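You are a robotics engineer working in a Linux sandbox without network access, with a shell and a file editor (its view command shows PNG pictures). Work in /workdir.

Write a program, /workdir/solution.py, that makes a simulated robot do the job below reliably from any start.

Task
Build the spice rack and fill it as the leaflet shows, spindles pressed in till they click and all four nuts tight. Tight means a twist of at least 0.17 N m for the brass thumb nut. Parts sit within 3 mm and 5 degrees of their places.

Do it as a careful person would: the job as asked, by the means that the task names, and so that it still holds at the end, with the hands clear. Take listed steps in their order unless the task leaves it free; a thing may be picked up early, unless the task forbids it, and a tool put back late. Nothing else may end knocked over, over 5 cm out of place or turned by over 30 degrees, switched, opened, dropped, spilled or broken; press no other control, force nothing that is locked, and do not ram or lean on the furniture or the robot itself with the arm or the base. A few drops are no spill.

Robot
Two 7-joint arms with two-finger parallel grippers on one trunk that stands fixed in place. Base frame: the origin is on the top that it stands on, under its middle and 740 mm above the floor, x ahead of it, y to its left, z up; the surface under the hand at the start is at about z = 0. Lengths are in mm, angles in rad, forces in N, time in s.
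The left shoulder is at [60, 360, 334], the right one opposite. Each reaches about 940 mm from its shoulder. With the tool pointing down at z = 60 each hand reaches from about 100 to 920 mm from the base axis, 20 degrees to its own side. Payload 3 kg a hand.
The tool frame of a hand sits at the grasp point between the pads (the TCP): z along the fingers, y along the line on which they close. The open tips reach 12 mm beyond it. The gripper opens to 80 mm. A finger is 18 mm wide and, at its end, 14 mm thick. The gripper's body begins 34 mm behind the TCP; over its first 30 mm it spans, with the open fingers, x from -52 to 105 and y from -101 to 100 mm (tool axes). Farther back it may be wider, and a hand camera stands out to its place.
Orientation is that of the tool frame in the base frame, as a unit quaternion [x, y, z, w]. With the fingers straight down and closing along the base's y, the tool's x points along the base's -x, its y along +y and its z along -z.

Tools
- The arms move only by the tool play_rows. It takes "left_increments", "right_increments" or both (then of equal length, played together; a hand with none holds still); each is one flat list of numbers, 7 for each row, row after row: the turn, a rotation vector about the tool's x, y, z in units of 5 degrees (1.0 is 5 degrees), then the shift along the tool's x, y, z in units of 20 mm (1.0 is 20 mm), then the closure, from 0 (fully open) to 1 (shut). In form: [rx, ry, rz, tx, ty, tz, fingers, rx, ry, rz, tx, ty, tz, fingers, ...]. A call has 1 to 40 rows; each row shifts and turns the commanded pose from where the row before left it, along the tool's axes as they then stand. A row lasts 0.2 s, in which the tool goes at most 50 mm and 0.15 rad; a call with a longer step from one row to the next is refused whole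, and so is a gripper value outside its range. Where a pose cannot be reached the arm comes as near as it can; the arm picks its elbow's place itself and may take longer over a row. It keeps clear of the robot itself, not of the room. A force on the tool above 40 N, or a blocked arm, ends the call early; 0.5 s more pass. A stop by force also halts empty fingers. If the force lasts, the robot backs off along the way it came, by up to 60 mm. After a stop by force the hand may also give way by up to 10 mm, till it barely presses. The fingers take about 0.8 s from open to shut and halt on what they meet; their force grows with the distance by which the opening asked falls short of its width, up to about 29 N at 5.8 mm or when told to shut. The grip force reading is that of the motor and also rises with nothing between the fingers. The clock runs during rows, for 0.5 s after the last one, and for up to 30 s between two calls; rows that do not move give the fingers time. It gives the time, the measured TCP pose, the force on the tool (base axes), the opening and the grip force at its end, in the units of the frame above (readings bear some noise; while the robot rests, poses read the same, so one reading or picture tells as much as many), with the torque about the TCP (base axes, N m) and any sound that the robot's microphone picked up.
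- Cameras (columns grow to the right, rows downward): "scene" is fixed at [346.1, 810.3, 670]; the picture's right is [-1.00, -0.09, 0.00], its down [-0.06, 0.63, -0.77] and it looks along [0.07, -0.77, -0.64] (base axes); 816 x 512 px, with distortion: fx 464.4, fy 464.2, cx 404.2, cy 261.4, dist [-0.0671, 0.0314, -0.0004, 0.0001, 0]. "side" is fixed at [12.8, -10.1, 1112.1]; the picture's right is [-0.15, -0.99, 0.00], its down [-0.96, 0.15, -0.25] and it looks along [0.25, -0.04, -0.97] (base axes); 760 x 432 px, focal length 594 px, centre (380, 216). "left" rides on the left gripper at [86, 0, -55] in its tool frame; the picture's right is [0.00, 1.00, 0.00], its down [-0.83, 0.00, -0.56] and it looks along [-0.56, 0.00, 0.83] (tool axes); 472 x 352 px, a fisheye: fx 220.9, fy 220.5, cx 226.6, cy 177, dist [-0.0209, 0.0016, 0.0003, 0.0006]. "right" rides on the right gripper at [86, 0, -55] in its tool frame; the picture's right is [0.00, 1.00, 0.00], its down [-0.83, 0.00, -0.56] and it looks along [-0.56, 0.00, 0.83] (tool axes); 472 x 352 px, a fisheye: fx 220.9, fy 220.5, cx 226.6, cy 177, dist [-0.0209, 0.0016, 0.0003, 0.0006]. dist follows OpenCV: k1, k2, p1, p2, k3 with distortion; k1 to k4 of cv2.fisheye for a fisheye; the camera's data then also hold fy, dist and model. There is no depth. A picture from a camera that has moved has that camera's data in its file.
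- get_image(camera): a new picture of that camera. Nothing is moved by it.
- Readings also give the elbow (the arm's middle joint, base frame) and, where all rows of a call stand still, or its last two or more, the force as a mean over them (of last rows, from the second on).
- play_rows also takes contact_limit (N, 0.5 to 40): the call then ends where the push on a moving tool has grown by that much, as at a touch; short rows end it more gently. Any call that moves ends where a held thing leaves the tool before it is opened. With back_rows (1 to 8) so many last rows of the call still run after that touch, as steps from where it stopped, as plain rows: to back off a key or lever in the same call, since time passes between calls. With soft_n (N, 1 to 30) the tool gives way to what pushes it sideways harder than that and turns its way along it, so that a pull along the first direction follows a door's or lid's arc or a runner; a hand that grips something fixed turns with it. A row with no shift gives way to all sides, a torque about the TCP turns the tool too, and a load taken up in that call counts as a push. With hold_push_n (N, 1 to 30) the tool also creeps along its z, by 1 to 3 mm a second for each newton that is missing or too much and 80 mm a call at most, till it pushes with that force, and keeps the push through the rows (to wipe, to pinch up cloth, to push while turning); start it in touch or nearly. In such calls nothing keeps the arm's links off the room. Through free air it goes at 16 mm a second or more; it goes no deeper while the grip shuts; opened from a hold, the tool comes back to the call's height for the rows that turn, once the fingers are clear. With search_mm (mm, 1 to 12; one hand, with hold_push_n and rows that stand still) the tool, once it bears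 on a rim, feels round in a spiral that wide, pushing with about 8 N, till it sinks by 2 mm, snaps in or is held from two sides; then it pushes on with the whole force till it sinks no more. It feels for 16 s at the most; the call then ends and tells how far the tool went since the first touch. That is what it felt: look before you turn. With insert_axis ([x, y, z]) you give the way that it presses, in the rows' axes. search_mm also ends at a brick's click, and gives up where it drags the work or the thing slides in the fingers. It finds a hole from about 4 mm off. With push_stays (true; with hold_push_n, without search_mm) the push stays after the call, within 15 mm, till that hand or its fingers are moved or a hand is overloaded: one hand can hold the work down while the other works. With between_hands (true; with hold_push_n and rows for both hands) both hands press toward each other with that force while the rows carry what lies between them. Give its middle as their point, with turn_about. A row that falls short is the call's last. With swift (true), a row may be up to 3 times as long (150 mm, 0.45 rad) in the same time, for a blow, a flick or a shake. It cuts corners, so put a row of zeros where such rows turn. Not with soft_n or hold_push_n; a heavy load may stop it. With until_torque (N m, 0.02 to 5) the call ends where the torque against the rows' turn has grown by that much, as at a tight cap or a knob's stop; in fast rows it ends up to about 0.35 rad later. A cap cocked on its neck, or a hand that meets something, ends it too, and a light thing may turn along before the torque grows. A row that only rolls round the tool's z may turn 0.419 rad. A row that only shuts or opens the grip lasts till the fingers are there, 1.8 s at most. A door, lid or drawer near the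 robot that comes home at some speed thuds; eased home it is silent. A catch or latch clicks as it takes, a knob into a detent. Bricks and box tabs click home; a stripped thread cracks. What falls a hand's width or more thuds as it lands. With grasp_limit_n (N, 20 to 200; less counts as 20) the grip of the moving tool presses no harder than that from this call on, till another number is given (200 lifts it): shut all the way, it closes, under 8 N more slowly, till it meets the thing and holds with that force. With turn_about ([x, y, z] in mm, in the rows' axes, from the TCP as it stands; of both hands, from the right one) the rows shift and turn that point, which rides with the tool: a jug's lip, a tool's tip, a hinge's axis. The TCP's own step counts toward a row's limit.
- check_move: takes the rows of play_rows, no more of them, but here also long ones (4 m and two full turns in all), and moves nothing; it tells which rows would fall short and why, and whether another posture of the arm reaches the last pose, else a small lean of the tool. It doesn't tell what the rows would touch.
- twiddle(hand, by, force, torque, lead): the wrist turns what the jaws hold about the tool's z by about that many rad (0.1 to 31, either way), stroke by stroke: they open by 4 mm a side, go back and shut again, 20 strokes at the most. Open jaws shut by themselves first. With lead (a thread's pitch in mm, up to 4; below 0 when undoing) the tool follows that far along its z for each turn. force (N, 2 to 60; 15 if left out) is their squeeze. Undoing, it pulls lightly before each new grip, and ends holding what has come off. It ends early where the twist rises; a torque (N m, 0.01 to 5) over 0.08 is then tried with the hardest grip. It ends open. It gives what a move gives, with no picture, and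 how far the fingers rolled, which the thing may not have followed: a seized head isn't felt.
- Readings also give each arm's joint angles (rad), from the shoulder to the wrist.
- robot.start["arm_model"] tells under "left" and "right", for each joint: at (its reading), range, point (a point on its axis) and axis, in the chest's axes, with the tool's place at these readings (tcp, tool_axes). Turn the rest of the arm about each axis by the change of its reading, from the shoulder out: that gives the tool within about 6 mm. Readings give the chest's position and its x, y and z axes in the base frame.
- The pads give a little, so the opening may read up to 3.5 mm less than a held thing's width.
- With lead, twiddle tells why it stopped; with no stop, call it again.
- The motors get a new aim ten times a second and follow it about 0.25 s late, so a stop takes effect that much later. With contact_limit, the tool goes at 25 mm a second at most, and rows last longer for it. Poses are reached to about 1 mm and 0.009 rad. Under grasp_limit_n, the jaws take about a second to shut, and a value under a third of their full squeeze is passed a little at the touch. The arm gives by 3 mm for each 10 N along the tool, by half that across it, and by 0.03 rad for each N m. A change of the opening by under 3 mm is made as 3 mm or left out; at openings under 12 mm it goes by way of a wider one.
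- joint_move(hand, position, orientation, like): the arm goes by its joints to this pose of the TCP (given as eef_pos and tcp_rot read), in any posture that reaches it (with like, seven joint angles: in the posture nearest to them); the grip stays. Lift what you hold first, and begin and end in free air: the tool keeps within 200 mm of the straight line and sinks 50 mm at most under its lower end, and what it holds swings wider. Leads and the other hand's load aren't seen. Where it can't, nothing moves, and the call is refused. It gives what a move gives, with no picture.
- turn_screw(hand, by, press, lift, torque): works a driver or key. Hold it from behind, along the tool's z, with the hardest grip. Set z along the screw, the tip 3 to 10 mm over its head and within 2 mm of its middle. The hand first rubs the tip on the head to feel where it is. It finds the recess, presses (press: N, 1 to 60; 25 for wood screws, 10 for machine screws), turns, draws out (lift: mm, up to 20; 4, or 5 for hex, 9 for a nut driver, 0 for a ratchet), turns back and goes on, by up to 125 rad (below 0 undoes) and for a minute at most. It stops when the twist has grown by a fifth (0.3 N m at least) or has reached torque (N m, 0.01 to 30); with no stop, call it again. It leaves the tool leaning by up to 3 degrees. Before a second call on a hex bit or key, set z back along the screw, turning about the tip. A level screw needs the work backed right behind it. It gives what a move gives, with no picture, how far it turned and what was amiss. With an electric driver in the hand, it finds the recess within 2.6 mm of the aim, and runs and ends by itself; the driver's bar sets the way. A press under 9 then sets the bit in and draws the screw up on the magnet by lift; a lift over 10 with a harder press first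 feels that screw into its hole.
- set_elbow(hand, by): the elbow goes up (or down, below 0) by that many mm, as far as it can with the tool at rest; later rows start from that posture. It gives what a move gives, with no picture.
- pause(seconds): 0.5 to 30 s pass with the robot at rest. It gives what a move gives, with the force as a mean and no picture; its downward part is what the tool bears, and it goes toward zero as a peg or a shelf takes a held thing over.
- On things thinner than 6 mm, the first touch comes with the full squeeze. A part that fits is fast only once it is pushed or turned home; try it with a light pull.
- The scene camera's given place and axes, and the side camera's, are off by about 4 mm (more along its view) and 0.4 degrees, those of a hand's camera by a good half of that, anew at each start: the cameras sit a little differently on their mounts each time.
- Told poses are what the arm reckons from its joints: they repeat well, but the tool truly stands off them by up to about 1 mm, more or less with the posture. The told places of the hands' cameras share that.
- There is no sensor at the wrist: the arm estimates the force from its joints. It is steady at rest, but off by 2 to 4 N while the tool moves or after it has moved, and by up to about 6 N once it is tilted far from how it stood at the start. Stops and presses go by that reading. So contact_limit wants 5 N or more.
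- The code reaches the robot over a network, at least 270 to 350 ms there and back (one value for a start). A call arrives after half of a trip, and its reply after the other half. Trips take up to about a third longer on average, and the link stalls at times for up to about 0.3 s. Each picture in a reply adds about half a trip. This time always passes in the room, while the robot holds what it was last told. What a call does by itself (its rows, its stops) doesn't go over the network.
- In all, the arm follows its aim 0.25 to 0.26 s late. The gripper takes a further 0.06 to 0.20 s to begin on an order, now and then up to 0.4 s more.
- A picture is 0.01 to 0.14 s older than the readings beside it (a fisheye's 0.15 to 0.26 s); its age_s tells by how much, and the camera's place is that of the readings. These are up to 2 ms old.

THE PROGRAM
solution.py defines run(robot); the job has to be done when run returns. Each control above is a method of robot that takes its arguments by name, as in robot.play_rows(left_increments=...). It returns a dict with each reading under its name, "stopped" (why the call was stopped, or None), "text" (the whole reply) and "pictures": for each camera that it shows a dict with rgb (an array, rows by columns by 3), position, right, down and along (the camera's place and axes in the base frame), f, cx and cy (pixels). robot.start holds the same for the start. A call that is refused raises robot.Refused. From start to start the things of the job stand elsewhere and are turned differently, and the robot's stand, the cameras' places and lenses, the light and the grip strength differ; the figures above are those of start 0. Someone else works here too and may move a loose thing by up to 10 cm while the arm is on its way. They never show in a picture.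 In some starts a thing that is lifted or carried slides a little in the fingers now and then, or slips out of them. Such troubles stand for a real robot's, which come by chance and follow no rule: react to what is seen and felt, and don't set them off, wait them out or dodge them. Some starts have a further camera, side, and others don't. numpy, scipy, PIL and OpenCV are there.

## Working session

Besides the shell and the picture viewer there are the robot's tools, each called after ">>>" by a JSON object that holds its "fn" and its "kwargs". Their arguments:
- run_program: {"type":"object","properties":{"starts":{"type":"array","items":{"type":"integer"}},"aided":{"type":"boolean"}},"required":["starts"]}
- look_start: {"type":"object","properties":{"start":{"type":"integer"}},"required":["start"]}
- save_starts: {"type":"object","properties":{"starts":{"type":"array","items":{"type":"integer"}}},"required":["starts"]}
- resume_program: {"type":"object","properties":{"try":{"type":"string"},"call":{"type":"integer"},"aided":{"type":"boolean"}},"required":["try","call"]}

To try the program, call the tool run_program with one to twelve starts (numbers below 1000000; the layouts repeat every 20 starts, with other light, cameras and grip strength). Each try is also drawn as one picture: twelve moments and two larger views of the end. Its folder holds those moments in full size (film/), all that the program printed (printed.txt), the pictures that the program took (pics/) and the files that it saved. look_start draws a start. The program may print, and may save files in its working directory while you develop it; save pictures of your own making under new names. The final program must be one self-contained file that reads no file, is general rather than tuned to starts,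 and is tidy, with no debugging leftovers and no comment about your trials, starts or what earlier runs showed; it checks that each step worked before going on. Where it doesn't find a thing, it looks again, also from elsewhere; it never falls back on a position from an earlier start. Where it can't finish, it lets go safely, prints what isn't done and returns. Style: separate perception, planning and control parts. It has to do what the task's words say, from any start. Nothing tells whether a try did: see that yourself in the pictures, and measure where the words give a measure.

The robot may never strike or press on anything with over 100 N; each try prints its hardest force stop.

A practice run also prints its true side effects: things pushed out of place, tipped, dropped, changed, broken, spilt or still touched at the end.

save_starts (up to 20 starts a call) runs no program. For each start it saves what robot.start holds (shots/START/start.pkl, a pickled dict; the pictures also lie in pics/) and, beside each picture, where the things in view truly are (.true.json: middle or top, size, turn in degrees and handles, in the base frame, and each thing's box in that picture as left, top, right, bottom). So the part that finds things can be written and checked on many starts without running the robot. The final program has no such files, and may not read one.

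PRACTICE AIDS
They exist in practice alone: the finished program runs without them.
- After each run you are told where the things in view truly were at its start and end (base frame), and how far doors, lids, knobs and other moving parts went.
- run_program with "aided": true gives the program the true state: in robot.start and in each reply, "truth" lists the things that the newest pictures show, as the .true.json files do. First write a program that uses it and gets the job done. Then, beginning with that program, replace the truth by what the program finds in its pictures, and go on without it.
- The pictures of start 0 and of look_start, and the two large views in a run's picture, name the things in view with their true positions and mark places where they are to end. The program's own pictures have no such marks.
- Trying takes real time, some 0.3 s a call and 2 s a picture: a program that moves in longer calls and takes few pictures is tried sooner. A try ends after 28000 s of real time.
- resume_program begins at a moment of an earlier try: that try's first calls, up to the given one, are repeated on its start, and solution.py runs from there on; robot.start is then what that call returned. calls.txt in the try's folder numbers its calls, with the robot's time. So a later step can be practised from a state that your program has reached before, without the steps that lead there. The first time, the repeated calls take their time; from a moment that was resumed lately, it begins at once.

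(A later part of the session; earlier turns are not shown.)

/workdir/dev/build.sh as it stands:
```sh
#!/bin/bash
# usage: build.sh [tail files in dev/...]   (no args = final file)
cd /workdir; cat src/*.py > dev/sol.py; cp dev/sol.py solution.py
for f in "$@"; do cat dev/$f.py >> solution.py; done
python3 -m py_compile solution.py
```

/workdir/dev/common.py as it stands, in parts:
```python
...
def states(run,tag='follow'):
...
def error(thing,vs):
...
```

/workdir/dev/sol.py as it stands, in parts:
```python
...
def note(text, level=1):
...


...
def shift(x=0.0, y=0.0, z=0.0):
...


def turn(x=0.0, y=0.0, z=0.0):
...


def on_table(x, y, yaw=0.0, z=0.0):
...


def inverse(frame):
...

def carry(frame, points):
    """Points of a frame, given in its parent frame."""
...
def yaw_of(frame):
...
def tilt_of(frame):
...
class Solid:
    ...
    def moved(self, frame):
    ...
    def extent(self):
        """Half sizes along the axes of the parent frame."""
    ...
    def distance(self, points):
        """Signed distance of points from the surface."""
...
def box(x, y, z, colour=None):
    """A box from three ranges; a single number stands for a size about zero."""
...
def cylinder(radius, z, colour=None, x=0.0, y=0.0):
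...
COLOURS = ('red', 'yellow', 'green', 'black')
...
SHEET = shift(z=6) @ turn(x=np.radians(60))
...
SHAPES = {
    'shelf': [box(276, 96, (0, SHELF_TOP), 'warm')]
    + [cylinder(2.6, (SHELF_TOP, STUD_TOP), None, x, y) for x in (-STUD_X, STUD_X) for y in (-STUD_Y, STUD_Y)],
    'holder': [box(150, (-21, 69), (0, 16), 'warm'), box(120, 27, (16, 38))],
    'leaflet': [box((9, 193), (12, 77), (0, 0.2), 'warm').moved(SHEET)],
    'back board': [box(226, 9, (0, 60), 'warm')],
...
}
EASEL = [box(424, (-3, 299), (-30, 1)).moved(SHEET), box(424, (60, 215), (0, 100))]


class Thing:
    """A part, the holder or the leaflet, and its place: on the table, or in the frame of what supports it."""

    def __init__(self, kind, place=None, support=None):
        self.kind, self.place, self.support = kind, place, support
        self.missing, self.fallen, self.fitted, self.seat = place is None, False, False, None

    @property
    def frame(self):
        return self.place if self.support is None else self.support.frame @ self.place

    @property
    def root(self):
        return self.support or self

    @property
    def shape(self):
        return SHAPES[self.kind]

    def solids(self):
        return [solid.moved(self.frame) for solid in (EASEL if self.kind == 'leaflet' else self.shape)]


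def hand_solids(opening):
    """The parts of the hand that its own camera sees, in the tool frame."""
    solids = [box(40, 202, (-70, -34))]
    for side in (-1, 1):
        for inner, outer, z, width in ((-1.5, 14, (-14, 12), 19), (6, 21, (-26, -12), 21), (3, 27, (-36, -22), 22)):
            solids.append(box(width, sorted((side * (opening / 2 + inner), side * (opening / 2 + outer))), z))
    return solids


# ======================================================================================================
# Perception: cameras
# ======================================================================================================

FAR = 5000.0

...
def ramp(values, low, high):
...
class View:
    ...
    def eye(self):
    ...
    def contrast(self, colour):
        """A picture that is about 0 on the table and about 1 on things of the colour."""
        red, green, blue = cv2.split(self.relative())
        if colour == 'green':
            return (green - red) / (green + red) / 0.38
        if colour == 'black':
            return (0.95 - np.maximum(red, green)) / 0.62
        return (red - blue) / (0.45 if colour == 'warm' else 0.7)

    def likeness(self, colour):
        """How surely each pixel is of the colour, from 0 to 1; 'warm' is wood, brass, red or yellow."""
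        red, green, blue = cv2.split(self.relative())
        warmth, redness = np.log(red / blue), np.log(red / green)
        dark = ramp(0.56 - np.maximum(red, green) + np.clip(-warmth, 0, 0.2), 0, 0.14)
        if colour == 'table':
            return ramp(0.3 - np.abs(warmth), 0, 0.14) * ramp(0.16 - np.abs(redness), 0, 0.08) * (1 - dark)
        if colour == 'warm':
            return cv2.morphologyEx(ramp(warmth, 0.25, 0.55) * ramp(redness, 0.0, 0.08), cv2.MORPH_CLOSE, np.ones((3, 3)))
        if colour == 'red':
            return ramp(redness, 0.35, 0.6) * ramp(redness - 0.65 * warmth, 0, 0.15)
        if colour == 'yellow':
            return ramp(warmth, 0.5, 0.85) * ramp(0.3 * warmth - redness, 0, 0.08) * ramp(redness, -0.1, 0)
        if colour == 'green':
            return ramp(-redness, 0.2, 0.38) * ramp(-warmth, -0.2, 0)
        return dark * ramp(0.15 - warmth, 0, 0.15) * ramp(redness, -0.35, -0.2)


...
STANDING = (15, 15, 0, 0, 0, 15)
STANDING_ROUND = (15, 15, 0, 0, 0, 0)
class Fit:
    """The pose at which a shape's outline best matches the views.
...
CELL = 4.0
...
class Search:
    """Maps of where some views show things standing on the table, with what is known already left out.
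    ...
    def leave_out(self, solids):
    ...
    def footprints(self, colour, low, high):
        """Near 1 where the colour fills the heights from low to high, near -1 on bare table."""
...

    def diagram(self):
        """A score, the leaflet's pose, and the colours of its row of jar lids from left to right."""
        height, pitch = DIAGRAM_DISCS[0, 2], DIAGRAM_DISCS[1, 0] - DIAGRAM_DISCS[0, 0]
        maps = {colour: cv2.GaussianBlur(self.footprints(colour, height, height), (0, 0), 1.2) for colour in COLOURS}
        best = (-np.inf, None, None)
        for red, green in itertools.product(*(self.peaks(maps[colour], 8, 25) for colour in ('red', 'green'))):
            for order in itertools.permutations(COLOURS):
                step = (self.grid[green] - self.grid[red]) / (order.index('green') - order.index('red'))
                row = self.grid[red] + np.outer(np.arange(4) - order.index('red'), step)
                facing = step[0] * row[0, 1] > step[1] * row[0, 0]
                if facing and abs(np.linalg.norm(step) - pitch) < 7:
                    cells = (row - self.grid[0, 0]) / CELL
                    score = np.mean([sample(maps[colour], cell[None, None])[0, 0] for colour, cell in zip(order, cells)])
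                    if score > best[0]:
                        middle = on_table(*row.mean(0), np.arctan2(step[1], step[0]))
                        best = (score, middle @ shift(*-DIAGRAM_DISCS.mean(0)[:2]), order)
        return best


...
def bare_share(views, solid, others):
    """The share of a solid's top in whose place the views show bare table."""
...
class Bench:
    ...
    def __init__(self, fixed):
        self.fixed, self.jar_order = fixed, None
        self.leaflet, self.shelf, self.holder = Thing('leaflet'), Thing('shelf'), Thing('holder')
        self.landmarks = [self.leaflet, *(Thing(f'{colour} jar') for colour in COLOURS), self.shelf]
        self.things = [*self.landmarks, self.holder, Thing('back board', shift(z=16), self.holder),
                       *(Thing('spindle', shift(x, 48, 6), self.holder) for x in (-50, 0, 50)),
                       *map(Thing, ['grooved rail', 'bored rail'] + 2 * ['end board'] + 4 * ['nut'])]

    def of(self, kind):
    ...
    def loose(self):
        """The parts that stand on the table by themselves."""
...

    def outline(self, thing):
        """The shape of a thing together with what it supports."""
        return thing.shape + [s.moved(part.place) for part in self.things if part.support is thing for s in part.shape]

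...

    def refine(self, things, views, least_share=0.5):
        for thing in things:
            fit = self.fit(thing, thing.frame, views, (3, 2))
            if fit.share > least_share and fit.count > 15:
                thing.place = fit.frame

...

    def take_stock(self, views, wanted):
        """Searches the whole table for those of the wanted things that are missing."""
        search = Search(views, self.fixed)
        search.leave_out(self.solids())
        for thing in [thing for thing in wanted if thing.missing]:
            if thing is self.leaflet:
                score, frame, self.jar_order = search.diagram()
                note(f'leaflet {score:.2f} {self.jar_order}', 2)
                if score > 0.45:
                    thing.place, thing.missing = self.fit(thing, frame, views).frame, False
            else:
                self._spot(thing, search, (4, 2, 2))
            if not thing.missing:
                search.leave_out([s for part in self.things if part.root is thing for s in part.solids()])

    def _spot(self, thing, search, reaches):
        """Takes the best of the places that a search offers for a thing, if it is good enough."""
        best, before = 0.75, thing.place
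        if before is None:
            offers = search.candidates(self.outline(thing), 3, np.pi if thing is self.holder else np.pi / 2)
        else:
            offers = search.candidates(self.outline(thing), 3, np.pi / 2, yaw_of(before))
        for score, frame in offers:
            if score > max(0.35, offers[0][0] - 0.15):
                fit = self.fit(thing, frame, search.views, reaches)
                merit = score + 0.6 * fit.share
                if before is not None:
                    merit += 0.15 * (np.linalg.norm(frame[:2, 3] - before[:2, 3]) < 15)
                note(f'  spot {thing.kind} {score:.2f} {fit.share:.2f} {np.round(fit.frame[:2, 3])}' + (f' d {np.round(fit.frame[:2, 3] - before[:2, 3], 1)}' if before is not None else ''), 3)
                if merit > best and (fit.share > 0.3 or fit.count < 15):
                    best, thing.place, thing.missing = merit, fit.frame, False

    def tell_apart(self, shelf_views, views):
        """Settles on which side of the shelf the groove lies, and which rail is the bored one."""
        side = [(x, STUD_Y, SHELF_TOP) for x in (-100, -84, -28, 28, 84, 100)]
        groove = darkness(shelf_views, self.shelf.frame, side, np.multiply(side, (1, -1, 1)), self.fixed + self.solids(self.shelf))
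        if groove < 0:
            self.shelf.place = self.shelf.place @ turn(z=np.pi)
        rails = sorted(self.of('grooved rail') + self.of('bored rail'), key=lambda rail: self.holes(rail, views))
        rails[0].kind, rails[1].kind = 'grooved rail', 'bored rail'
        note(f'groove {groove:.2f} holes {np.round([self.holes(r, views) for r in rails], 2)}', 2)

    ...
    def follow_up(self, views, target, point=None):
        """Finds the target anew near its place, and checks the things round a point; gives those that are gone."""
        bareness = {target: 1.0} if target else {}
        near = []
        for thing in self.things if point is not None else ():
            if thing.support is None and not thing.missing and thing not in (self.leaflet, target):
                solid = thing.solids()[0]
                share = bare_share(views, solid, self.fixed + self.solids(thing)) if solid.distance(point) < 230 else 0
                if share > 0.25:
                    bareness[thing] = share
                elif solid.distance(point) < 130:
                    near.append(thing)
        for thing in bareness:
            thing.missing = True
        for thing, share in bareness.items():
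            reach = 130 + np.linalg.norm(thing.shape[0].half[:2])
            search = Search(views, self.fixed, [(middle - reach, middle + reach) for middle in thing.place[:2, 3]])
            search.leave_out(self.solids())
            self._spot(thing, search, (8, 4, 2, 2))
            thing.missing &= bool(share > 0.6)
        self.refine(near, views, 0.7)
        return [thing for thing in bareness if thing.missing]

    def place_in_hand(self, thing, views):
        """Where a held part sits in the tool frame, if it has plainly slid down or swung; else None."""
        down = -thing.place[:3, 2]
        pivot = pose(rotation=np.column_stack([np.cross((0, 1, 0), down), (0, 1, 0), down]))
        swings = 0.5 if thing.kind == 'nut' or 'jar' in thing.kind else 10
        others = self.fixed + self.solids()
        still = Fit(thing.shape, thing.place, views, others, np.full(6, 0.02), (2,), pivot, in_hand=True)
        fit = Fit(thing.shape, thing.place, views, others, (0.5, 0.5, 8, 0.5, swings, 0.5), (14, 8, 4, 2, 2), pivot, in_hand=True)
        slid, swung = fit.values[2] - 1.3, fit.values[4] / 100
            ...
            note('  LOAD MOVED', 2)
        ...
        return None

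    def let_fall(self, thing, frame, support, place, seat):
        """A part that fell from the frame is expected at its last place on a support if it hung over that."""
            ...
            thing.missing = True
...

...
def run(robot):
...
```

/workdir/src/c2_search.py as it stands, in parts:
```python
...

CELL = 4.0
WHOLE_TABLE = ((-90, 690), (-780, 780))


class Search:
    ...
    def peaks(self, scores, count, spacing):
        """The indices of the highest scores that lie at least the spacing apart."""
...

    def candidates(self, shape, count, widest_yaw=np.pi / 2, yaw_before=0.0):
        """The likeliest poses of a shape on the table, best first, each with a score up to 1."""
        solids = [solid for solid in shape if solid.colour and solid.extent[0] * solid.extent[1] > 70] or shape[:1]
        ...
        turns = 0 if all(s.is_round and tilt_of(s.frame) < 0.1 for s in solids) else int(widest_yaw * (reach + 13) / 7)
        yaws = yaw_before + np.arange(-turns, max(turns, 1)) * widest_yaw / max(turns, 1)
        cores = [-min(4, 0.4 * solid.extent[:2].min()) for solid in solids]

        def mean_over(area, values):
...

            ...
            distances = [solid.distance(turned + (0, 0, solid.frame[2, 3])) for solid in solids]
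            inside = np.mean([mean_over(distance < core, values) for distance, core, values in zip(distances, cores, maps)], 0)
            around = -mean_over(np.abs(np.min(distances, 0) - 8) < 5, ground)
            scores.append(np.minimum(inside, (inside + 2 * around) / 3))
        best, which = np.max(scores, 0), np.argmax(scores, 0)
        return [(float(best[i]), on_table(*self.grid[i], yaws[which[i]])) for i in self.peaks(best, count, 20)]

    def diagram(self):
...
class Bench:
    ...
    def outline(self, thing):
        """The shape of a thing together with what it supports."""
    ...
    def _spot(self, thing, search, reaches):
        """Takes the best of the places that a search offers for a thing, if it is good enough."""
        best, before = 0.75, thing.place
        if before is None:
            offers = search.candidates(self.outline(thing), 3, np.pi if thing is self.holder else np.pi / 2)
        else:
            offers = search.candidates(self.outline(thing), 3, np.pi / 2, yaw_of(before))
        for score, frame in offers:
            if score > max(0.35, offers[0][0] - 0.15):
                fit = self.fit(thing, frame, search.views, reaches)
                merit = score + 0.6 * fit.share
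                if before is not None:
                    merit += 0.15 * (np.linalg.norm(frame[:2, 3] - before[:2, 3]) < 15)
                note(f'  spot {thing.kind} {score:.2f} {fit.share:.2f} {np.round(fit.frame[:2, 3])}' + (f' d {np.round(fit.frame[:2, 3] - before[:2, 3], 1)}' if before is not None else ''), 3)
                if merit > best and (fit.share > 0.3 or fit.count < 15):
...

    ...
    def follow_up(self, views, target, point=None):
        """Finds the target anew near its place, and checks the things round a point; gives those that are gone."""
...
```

View /workdir/dev/o.png

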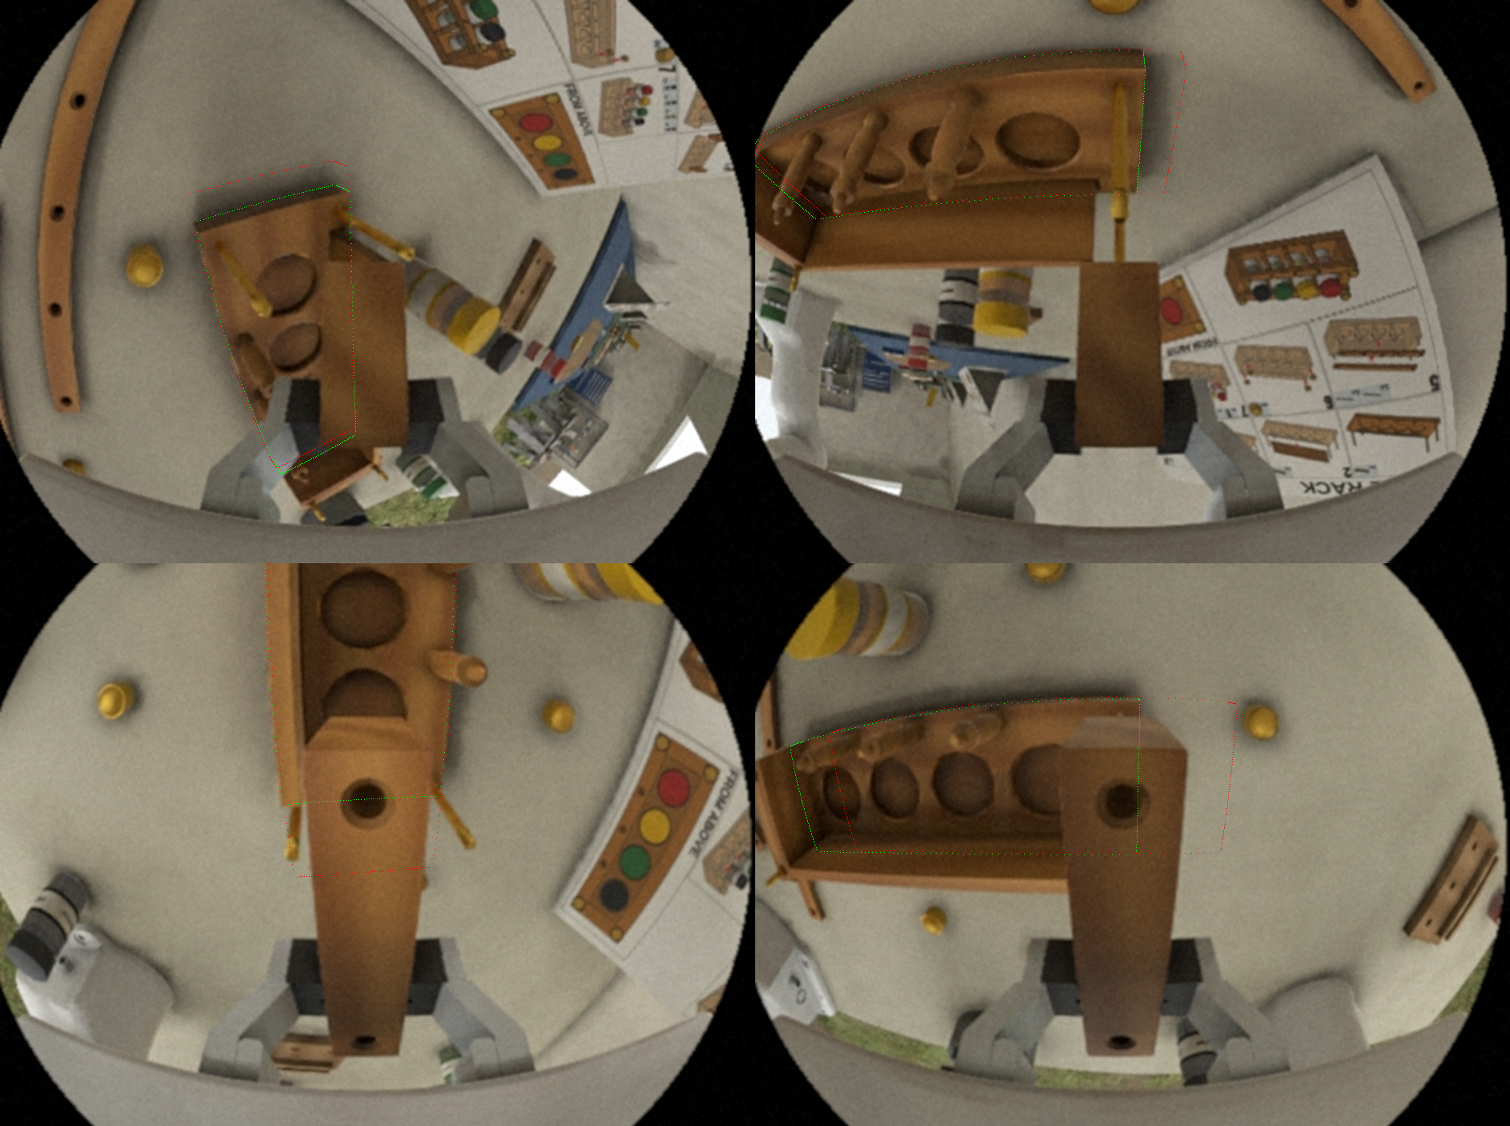

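```bash
cd /workdir && python3 - <<'E'
import re
def sub(f,a,b,n=1):
    s=open('src/'+f).read(); assert s.count(a)>=1,(f,a); assert n==0 or s.count(a)==n,(f,a,s.count(a)); open('src/'+f,'w').write(s.replace(a,b))
sub('c2_search.py','''        """The likeliest poses of a shape on the table, best first, each with a score up to 1."""''','''        """The likeliest poses of a shape on the table, each with a score up to 1; last comes the pose that it had before."""''')
sub('c2_search.py','def candidates(self, shape, count, widest_yaw=np.pi / 2, yaw_before=0.0):','def candidates(self, shape, count, widest_yaw, before=None):')
sub('c2_search.py','''        yaws = yaw_before + np.arange(-turns, max(turns, 1)) * widest_yaw / max(turns, 1)
''','''        yaws = (0 if before is None else yaw_of(before)) + np.arange(-turns, max(turns, 1)) * widest_yaw / max(turns, 1)
''')
sub('c2_search.py','''            inside = np.mean([mean_over(distance < core, values) for distance, core, values in zip(distances, cores, maps)], 0)
''','''            areas = [distance < core for distance, core in zip(distances, cores)]
            inside = np.average([mean_over(*pair) for pair in zip(areas, maps)], 0, [area.sum() ** WEIGHT for area in areas])
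''')
sub('c2_search.py','''        return [(float(best[i]), on_table(*self.grid[i], yaws[which[i]])) for i in self.peaks(best, count, 20)]
''','''        offers = [(best[i], on_table(*self.grid[i], yaws[which[i]])) for i in self.peaks(best, count, 20)]
        if before is not None:
            offers.append((scores[turns].flat[np.linalg.norm(self.grid - before[:2, 3], axis=-1).argmin()], before))
        return offers
''')
sub('c2_search.py','''        best, before = 0.75, thing.place
        if before is None:
            offers = search.candidates(self.outline(thing), 3, np.pi if thing is self.holder else np.pi / 2)
        else:
            offers = search.candidates(self.outline(thing), 3, np.pi / 2, yaw_of(before))
        for score, frame in offers:
            if score > max(0.35, offers[0][0] - 0.15):
                fit = self.fit(thing, frame, search.views, reaches)
                merit = score + 0.6 * fit.share
                if before is not None:
                    merit += 0.15 * (np.linalg.norm(frame[:2, 3] - before[:2, 3]) < 15)
''','''        best, before = 0.75, thing.place
        offers = search.candidates(self.outline(thing), 3, np.pi if thing is self.holder and before is None else np.pi / 2, before)
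        for score, frame in offers:
            if score > max(0.35, offers[0][0] - 0.15) or frame is before:
                fit = self.fit(thing, frame, search.views, reaches)
                merit = score + 0.6 * fit.share + 0.15 * (frame is before)
''')
sub('c2_search.py','CELL = 4.0\n','CELL = 4.0\nWEIGHT = 0.5\n')
E
dev/build.sh devlog; cd dev; cat > reg.py <<'E'
"regression of follow_up's target: reg.py KIND|all SHIFT EVERY WEIGHT RUN.."
import sys,glob,sol
from common import *
from multiprocessing import Pool
sol.LEVEL=0; D=float(sys.argv[2]); sol.WEIGHT=float(sys.argv[4])
def one(run):
    out=[]; rng=np.random.default_rng(1); n=0
    for call,B,vs,t,A in states(run):
        if t is None or sys.argv[1] not in ('all',t.kind) or len(vs)>2: continue
        n+=1
        if n%int(sys.argv[3]): continue
        if D:
            a=rng.uniform(0,6.3); r=rng.uniform(.2,1)*D; t.place=sol.shift(r*np.cos(a),r*np.sin(a))@t.place@sol.turn(z=rng.uniform(-.3,.3))
        b=error(t,vs); gone=B.follow_up(vs,t); out.append((run[4:],call,t.kind,b,None if gone else error(t,vs),bool(gone)))
    return out
runs=[d.split('/')[-1] for p in sys.argv[5:] for d in sorted(glob.glob(f'/workdir/runs/{p}*'))]
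R=sum(Pool(2).map(one,runs,1),[])
for r in R:
    if r[5] or r[4] is not None and (np.hypot(*r[4][:2])>3.5 or abs(r[4][2])>2): print(r[:3],'before',None if r[3] is None else np.round(r[3]),'after',None if r[4] is None else np.round(r[4],1))
E=np.array([r[4] for r in R if r[4] is not None]); print(len(R),len(E),'rms',np.round(np.sqrt((E**2).mean(0)),2),'median',np.round(np.median(np.abs(E),0),2))
E
export OMP_NUM_THREADS=1 OPENBLAS_NUM_THREADS=1; time python3 reg.py shelf 90 2 0.5 025;  time python3 reg.py shelf 90 2 1 025
```

```text
('start41', 371, 'shelf') before [  4. -38.  -8.] after [ 7.7 -0.2  0.5]
('start42', 232, 'shelf') before [ 85. -26.  -1.] after [17.6  0.5  0.3]
('start43', 246, 'shelf') before [53. 71. -2.] after [32.1 -0.7 -0.7]
101 101 rms [3.78 0.79 0.4 ] median [0.35 0.41 0.29]
('start19', 192, 'shelf') before [-45. -21.  -2.] after [-55.7  -1.4   0.3]
('start42', 232, 'shelf') before [ 85. -26.  -1.] after [-7.   0.4  0.3]
('start43', 246, 'shelf') before [53. 71. -2.] after [15.9 -0.7 -0.7]
101 101 rms [5.85 0.8  0.4 ] median [0.38 0.43 0.29]
real	1m47.141s
user	3m20.685s
sys	0m1.671s

real	2m14.554s
user	4m23.212s
sys	0m2.148s
```

```bash
cd /workdir/dev && cat > q.py <<'E'
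import re,glob,numpy as np,collections,sys
D=collections.defaultdict(list)
for f in sorted(glob.glob(f'/workdir/runs/{sys.argv[1]}*/notes.txt')):
    s=open(f).read()
    for m in re.finditer(r'\[(\d+) \d+s\] +TRUE held ([a-z ]+) \[([^\]]*)\] tilt (\d+).*\n\[\d+ \d+s\] +load z (\S+) pitch (\S+) (\S+)>(\S+) n(\d+)',s):
        k=m[2].split()[-1] if 'jar' in m[2] or 'rail' in m[2] else m[2]
        D[k].append([*map(float,m[3].split()),*map(float,m.groups()[3:]),int(f.split('start')[1][:2]),int(m[1])])
np.set_printoptions(suppress=True,precision=2,linewidth=160)
for k,R in D.items():
    R=np.array(R); ok=(np.abs(R[:,:3]).max(1)<1.6)&(R[:,3]==0)
    print(k,len(R),'z err',np.percentile(R[ok,4]-R[ok,2],[0,5,50,95,100]),'pitch',np.percentile(R[ok,5],[0,5,50,95,100]),'share',np.percentile(R[ok,7],[0,10,50]))
    for r in R[~ok]: print('    ',r)
E
python3 q.py 025
```

```text
back board 12 z err [-3.   -2.4  -0.2   2.25  3.3 ] pitch [-1.6  -1.25  0.    0.45  0.6 ] share [0.84 0.89 0.98]
     [  1.6    0.4   -0.4    0.     2.     0.4    0.55   1.   148.    43.   106.  ]
spindle 36 z err [-7.1  -1.45  0.2   2.65  3.1 ] pitch [-5.2  -5.1  -1.3   0.85 26.7 ] share [0.   0.   0.91]
     [ -0.1    0.1   -0.8    1.    -0.5   -2.1    0.56   0.84  68.    15.   110.  ]
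     [ -0.    -0.3   -0.5    1.     1.7   -4.6    0.88   0.94  99.    16.   165.  ]
     [  0.6    0.2   -0.     1.     0.    -1.2    0.71   0.88  52.    17.   192.  ]
     [ -0.5    0.2   -0.5    1.     0.4   -1.5    0.9    0.91  91.    18.   177.  ]
     [ -0.5    0.8   -3.1    2.    -2.2   -0.7    0.3    0.91  64.    40.   144.  ]
end board 30 z err [-2.2  -1.76 -0.5   0.5   1.5 ] pitch [-1.7  -0.86  0.    0.38  0.4 ] share [0.83 0.9  0.99]
     [  1.3    0.4    2.5    4.    -0.4    4.1    0.36   0.96  97.    16.   215.  ]
     [  0.2   -0.3   -1.     1.    -1.5   -1.5    0.84   0.93 270.    18.   257.  ]
     [  1.8   -0.4   -0.4    0.    -2.    -0.3    0.77   1.   137.    18.   278.  ]
     [ -0.     0.2   -0.7    1.    -1.2    0.1    0.3    0.98 192.    41.   201.  ]
     [  0.3    2.1   -0.4    0.    -2.7    0.     0.77   0.99  92.    41.   227.  ]
rail 25 z err [-1.6 -1.6 -0.2  0.7  1.6] pitch [-0.4  -0.22  0.    0.57  1.2 ] share [0.96 1.   1.  ]
     [  1.2    0.2    5.1    0.     4.8   -0.1    0.23   0.81  53.    40.   274.  ]
     [ -2.7   -0.6    2.2    2.     0.    -2.1    0.38   1.    35.    41.   247.  ]
     [ -0.2    0.3    0.3   11.     1.4   -9.3    0.13   0.79  82.    42.   254.  ]
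     [ -0.5    0.4    2.1    0.     1.3    0.5    0.94   0.94  48.    43.   335.  ]
     [  0.2   -0.1    2.5    0.     2.4   -0.1    0.63   1.    96.    43.   347.  ]
     [ -0.6    0.6    6.9    5.    -1.2    4.5    0.17   0.89  54.    43.   393.  ]
nut 49 z err [-1.8  -1.34  0.    1.5   2.6 ] pitch [0. 0. 0. 0. 0.] share [0.   0.59 0.89]
     [  0.2   -0.1   -0.1    1.     0.2   -0.     0.36   0.97  39.    13.   351.  ]
     [  2.8   -0.8   -0.9    0.   -10.8    0.     0.     0.55  20.    19.   489.  ]
     [  2.1   -0.9   -0.5    0.   -10.8    0.     0.     0.55  20.    19.   496.  ]
     [  2.7   -0.7   -0.2    0.   -10.9    0.     0.     0.55  20.    19.   503.  ]
     [  2.9   -1.    -0.3    0.   -11.     0.     0.     0.55  20.    19.   510.  ]
     [  2.    -0.7   -0.2    1.   -11.1    0.     0.     0.55  20.    19.   519.  ]
     [  2.3   -0.9   -0.5    1.   -11.     0.     0.     0.55  20.    19.   528.  ]
     [  0.6    0.7   -0.3    1.    -0.1    0.     0.54   0.7   27.    40.   487.  ]
     [  0.3   0.1  -1.6   4.   -2.5  -0.    0.    1.   22.   42.  404. ]
     [ -1.    -0.5   -0.2    1.     0.6    0.     0.37   0.46  24.    43.   478.  ]
     [  1.3   -0.    -0.9   90.    -4.3    0.     0.     0.98  42.    43.   560.  ]
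     [  1.3   -0.4   -2.5   90.    -6.5    0.     0.     0.97  30.    43.   572.  ]
     [  1.4    0.2   -1.3   90.    -3.6    0.     0.     0.95  38.    43.   593.  ]
     [  0.8   -0.7   -0.4   90.    -3.9    0.     0.     0.82  22.    43.   607.  ]
     [  1.7   -1.1    0.2    0.     0.2    0.     0.19   0.88  16.    45.   262.  ]
     [  1.9    1.     0.7    0.    -0.     0.     0.21   1.    18.    45.   292.  ]
jar 32 z err [-2.6  -1.54 -0.6   0.67  1.6 ] pitch [ 0.  0.  0. -0.  0.] share [0.   0.   0.69]
     [ -0.7    0.8   -1.6    1.    -2.3   -0.     0.38   1.    15.    13.   462.  ]
     [  0.2    0.1   -0.1    1.    -0.5   -0.     0.21   0.46  24.    18.   583.  ]
     [ -0.9    0.4    0.4    1.    -0.2   -0.     0.11   0.95  19.    43.   781.  ]
     [  0.2  -0.9   0.1   1.   -0.2   0.    0.    1.    9.   43.  819. ]
     [ -2.2  -0.1  -0.2   0.   -0.4   0.    0.    1.   18.   45.  353. ]
shelf 8 z err [-1.3  -1.2  -0.5  -0.21 -0.1 ] pitch [-0.3  -0.27  0.    0.26  0.4 ] share [0.8  0.86 0.93]
```

```bash
cd /workdir && cat > dev/ed.py <<'E'
def sub(f,a,b,n=1):
    p='/workdir/src/'+[x for x in __import__('os').listdir('/workdir/src') if x.startswith(f)][0]
    s=open(p).read(); assert s.count(a)>=1,(f,a); assert n==0 or s.count(a)==n,(f,a,s.count(a)); open(p,'w').write(s.replace(a,b))
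def between(f,a,b,new):
    "replaces from the start of a up to (not including) b"
    p='/workdir/src/'+[x for x in __import__('os').listdir('/workdir/src') if x.startswith(f)][0]
    s=open(p).read(); assert s.count(a)==1,(f,a,s.count(a)); i=s.index(a); j=s.index(b,i+1) if b else len(s); open(p,'w').write(s[:i]+new+s[j:])
E
cd dev && python3 - <<'E'
from ed import *
# ---- parts
between('b_','EASEL = ','def hand_solids','''EASEL = [box(424, (-3, 299), (-30, 1)).moved(SHEET), box(424, (60, 215), (0, 100))]
JARS, BOARDS = [f'{colour} jar' for colour in COLOURS], ['back board', 'end board']
BANDS = {jar: [cylinder(22, (27, 47), 'white')] for jar in JARS}


def toppled(kind, **angles):
    """The pose of a part that is turned over, with its middle above the origin and its lowest point at z = 0."""
    solids = [solid.moved(turn(**angles)) for solid in SHAPES[kind]]
    corners = np.array([solid.frame[:3, 3] + side * solid.extent for solid in solids for side in (1, -1)])
    low, high = corners.min(0), corners.max(0)
    return shift(*-(low + high)[:2] / 2, -low[2]) @ turn(**angles)


UPRIGHT, ON_END, FLAT = range(3)
STANCES = {kind: [np.eye(4)] for kind in SHAPES}
for lying in ['spindle', 'nut', *JARS]:
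    STANCES[lying] += [toppled(lying, y=np.pi / 2), toppled(lying, y=-np.pi / 2)]
for board in BOARDS:
    STANCES[board] += [toppled(board, y=np.pi / 2), toppled(board, x=np.pi / 2)]


def is_upright(frame):
    return tilt_of(frame) < 0.5


class Thing:
    """A part, the holder or the leaflet, and its place: on the table, or in the frame of what supports it.

    A thing counts as `fallen` as long as it may be in another stance than the believed one.
    """

    def __init__(self, kind, place=None, support=None):
        self.kind, self.place, self.support = kind, place, support
        self.missing, self.fallen, self.fitted, self.seat = place is None, False, False, None

    @property
    def frame(self):
        return self.place if self.support is None else self.support.frame @ self.place

    @property
    def root(self):
        return self.support or self

    @property
    def shape(self):
        return SHAPES[self.kind]

    @property
    def stance(self):
        """Which of its kind's stances the thing is in."""
        return int(np.argmax([stance[2, :3] @ self.frame[2, :3] for stance in STANCES[self.kind]]))

    @property
    def footing(self):
        """The upright frame on the table to which its stance refers."""
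        return self.frame @ inverse(STANCES[self.kind][self.stance])

    def solids(self):
        return [solid.moved(self.frame) for solid in (EASEL if self.kind == 'leaflet' else self.shape)]


''')
# ---- cameras
sub('c0',"""        if colour == 'black':
            return (0.95""","""        if colour == 'white':
            return (np.minimum(red, blue) - 0.95) / 0.3
        if colour == 'black':
            return (0.95""")
sub('c0',"""        if colour == 'red':
""","""        if colour == 'white':
            return ramp(np.minimum(red, blue), 1.05, 1.2)
        if colour == 'red':
""")
# ---- search
between('c2','    def candidates(','    def diagram(','''    def candidates(self, shape, count, widest_yaw, before=None):
        """The likeliest poses of a shape on the table, each with a score up to 1; last comes the pose that it had before."""
        bulk = [solid for solid in shape if solid.extent[0] * solid.extent[1] > 70] or shape[:1]
        solids = [solid for solid in bulk if solid.colour]
        insets = [2 if is_upright(s.frame) or not s.is_round else 0.4 * s.half[0] for s in solids]
        spans = [s.frame[2, 3] + (s.extent[2] - inset) * np.array([-1, 1]) for s, inset in zip(solids, insets)]
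        maps = [self.footprints(solid.colour, *span) for solid, span in zip(solids, spans)]
        ground = self.footprints(solids[0].colour, 2, np.max(spans))
        reach = max(np.linalg.norm(solid.frame[:2, 3]) + np.linalg.norm(solid.extent[:2]) for solid in bulk)
        steps = CELL * np.arange(-int(reach / CELL) - 5, int(reach / CELL) + 6)
        spots = np.stack([*np.meshgrid(steps, steps), np.zeros((len(steps),) * 2)], -1)
        turns = 0 if all(s.is_round and is_upright(s.frame) for s in solids) else int(widest_yaw * (reach + 13) / 7)
        yaws = (0 if before is None else yaw_of(before)) + np.arange(-turns, max(turns, 1)) * widest_yaw / max(turns, 1)

        def mean_over(area, values):
            return cv2.filter2D(values, -1, (area / area.sum()).astype(np.float32), borderType=cv2.BORDER_CONSTANT)

        scores = []
        for yaw in yaws:
            turned = carry(turn(z=-yaw), spots)
            distances = {solid: solid.distance(turned + (0, 0, solid.frame[2, 3])) for solid in bulk}
            cores = [distances[solid] < -min(4, 0.4 * solid.extent[:2].min()) for solid in solids]
            inside = np.average([mean_over(*pair) for pair in zip(cores, maps)], 0, [core.sum() ** 0.5 for core in cores])
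            around = -mean_over(np.abs(np.min(list(distances.values()), 0) - 8) < 5, ground)
            scores.append(np.minimum(inside, (inside + 2 * around) / 3))
        best, which = np.max(scores, 0), np.argmax(scores, 0)
        offers = [(best[i], on_table(*self.grid[i], yaws[which[i]])) for i in self.peaks(best, count, 20)]
        if before is not None:
            offers.append((scores[turns].flat[np.linalg.norm(self.grid - before[:2, 3], axis=-1).argmin()], before))
        return offers

''')
sub('c2','WEIGHT = 0.5\n','')
between('c2','    def outline(','    def refine(','''    def outline(self, thing, frame):
        """The shape of a thing together with what it supports, and with the marks that tell it when it lies."""
        marks = [] if is_upright(frame) else BANDS.get(thing.kind, [])
        return thing.shape + marks + [s.moved(part.place) for part in self.things if part.support is thing for s in part.shape]

    def fit(self, thing, frame, views, reaches=(8, 4, 2, 2), **options):
        freedom = STANDING_ROUND if thing.shape[0].is_round and is_upright(frame) else STANDING
        return Fit(self.outline(thing, frame), frame, views, self.fixed + self.solids(thing), freedom, reaches, **options)

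''')
between('c2','    def _spot(','    def tell_apart(','''    def _spot(self, thing, search, reaches):
        """Takes the best of the places and stances that a search offers for a thing, if it is good enough."""
        best, before, was = 0.75, None, UPRIGHT
        if thing.place is not None:
            before, was = thing.footing, thing.stance
        widest_yaw = np.pi if thing is self.holder and before is None else np.pi / 2
        for index, stance in enumerate(STANCES[thing.kind][:None if thing.fallen else 1]):
            offers = search.candidates([s.moved(stance) for s in self.outline(thing, stance)], 3, widest_yaw, before)
            for score, frame in offers:
                if score > max(0.35, offers[0][0] - 0.15) or frame is before and score > 0:
                    fit = self.fit(thing, frame @ stance, search.views, reaches)
                    merit = score + 0.6 * fit.share + (0.02 if thing.fallen else 0.15) * (frame is before and index == was)
                    note(f'  spot {thing.kind} {index} {score:.2f} {fit.share:.2f} {np.round(fit.frame[:2, 3])}', 3)
                    if merit > best and (fit.share > 0.3 or fit.count < 15):
                        best, thing.place, thing.missing = merit, fit.frame, False

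''')
between('c2','    def take_stock(','            if thing is self.leaflet:','''    def bareness(self, thing, views):
        return bare_share(views, thing.solids()[0], self.fixed + self.solids(thing))

    def take_stock(self, views, wanted):
        """Searches the whole table for those of the wanted things that are missing, or are not in their places."""
        for thing in self.loose():
            thing.missing = thing in wanted and self.bareness(thing, views) > 0.6
        search = Search(views, self.fixed)
        search.leave_out(self.solids())
        for thing in [thing for thing in wanted if thing.missing]:
            thing.fallen = thing.place is not None
''')
sub('c2','''                solid = thing.solids()[0]
                share = bare_share(views, solid, self.fixed + self.solids(thing)) if solid.distance(point) < 230 else 0
''','''                distance = thing.solids()[0].distance(point)
                share = self.bareness(thing, views) if distance < 230 else 0
''')
sub('c2','elif solid.distance(point) < 130:','elif distance < 130:')
sub('c2','reach = 130 + np.linalg.norm(thing.shape[0].half[:2])','reach = 130 + np.linalg.norm(thing.solids()[0].extent[:2])')
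sub('c2','''                       *(Thing('spindle', shift(x, 48, 6), self.holder) for x in (-50, 0, 50)),
                       *map(Thing, ['grooved rail', 'bored rail'] + 2 * ['end board'] + 4 * ['nut'])]
''','''                       *(Thing('spindle', shift(x, 48, 6), self.holder) for x in (-50, 0, 50)),
                       *map(Thing, ['grooved rail', 'bored rail'] + 2 * ['end board'] + 4 * ['nut'])]
''')
between('c2','        fit = Fit(thing.shape, thing.place, views, others, (0.5','    def let_fall(','''        fit = Fit(thing.shape, thing.place, views, others, (0.5, 0.5, 8, 0.5, swings, 0.5), (14, 10, 8, 4, 4, 2, 2), pivot, in_hand=True)
        slid, swung = fit.values[2] - 1.3, fit.values[4] / 100
        note(f'  load z {slid:.1f} pitch {np.degrees(swung):.1f} {still.share:.2f}>{fit.share:.2f} n{fit.count}', 3)
        slid *= slid > (1.8 if 'rail' in thing.kind else 4.2)
        swung *= slid > 0 or abs(swung) > min(3 / thing.shape[0].half[0], 0.13)
        if fit.share > max(0.75, still.share + 0.15) and fit.count > 20 and (slid or swung):
            note('  LOAD MOVED', 2)
            return pivot @ shift(z=slid) @ turn(y=swung) @ inverse(pivot) @ thing.place
        return None

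''')
E
grep -n "take_stock" /workdir/src/*.py
```

```text
/workdir/src/c2_search.py:195:    def take_stock(self, views, wanted):
/workdir/src/h_job.py:80:            self.bench.take_stock(views, wanted)
/workdir/src/h_job.py:102:        bench.take_stock(views, bench.things)
```

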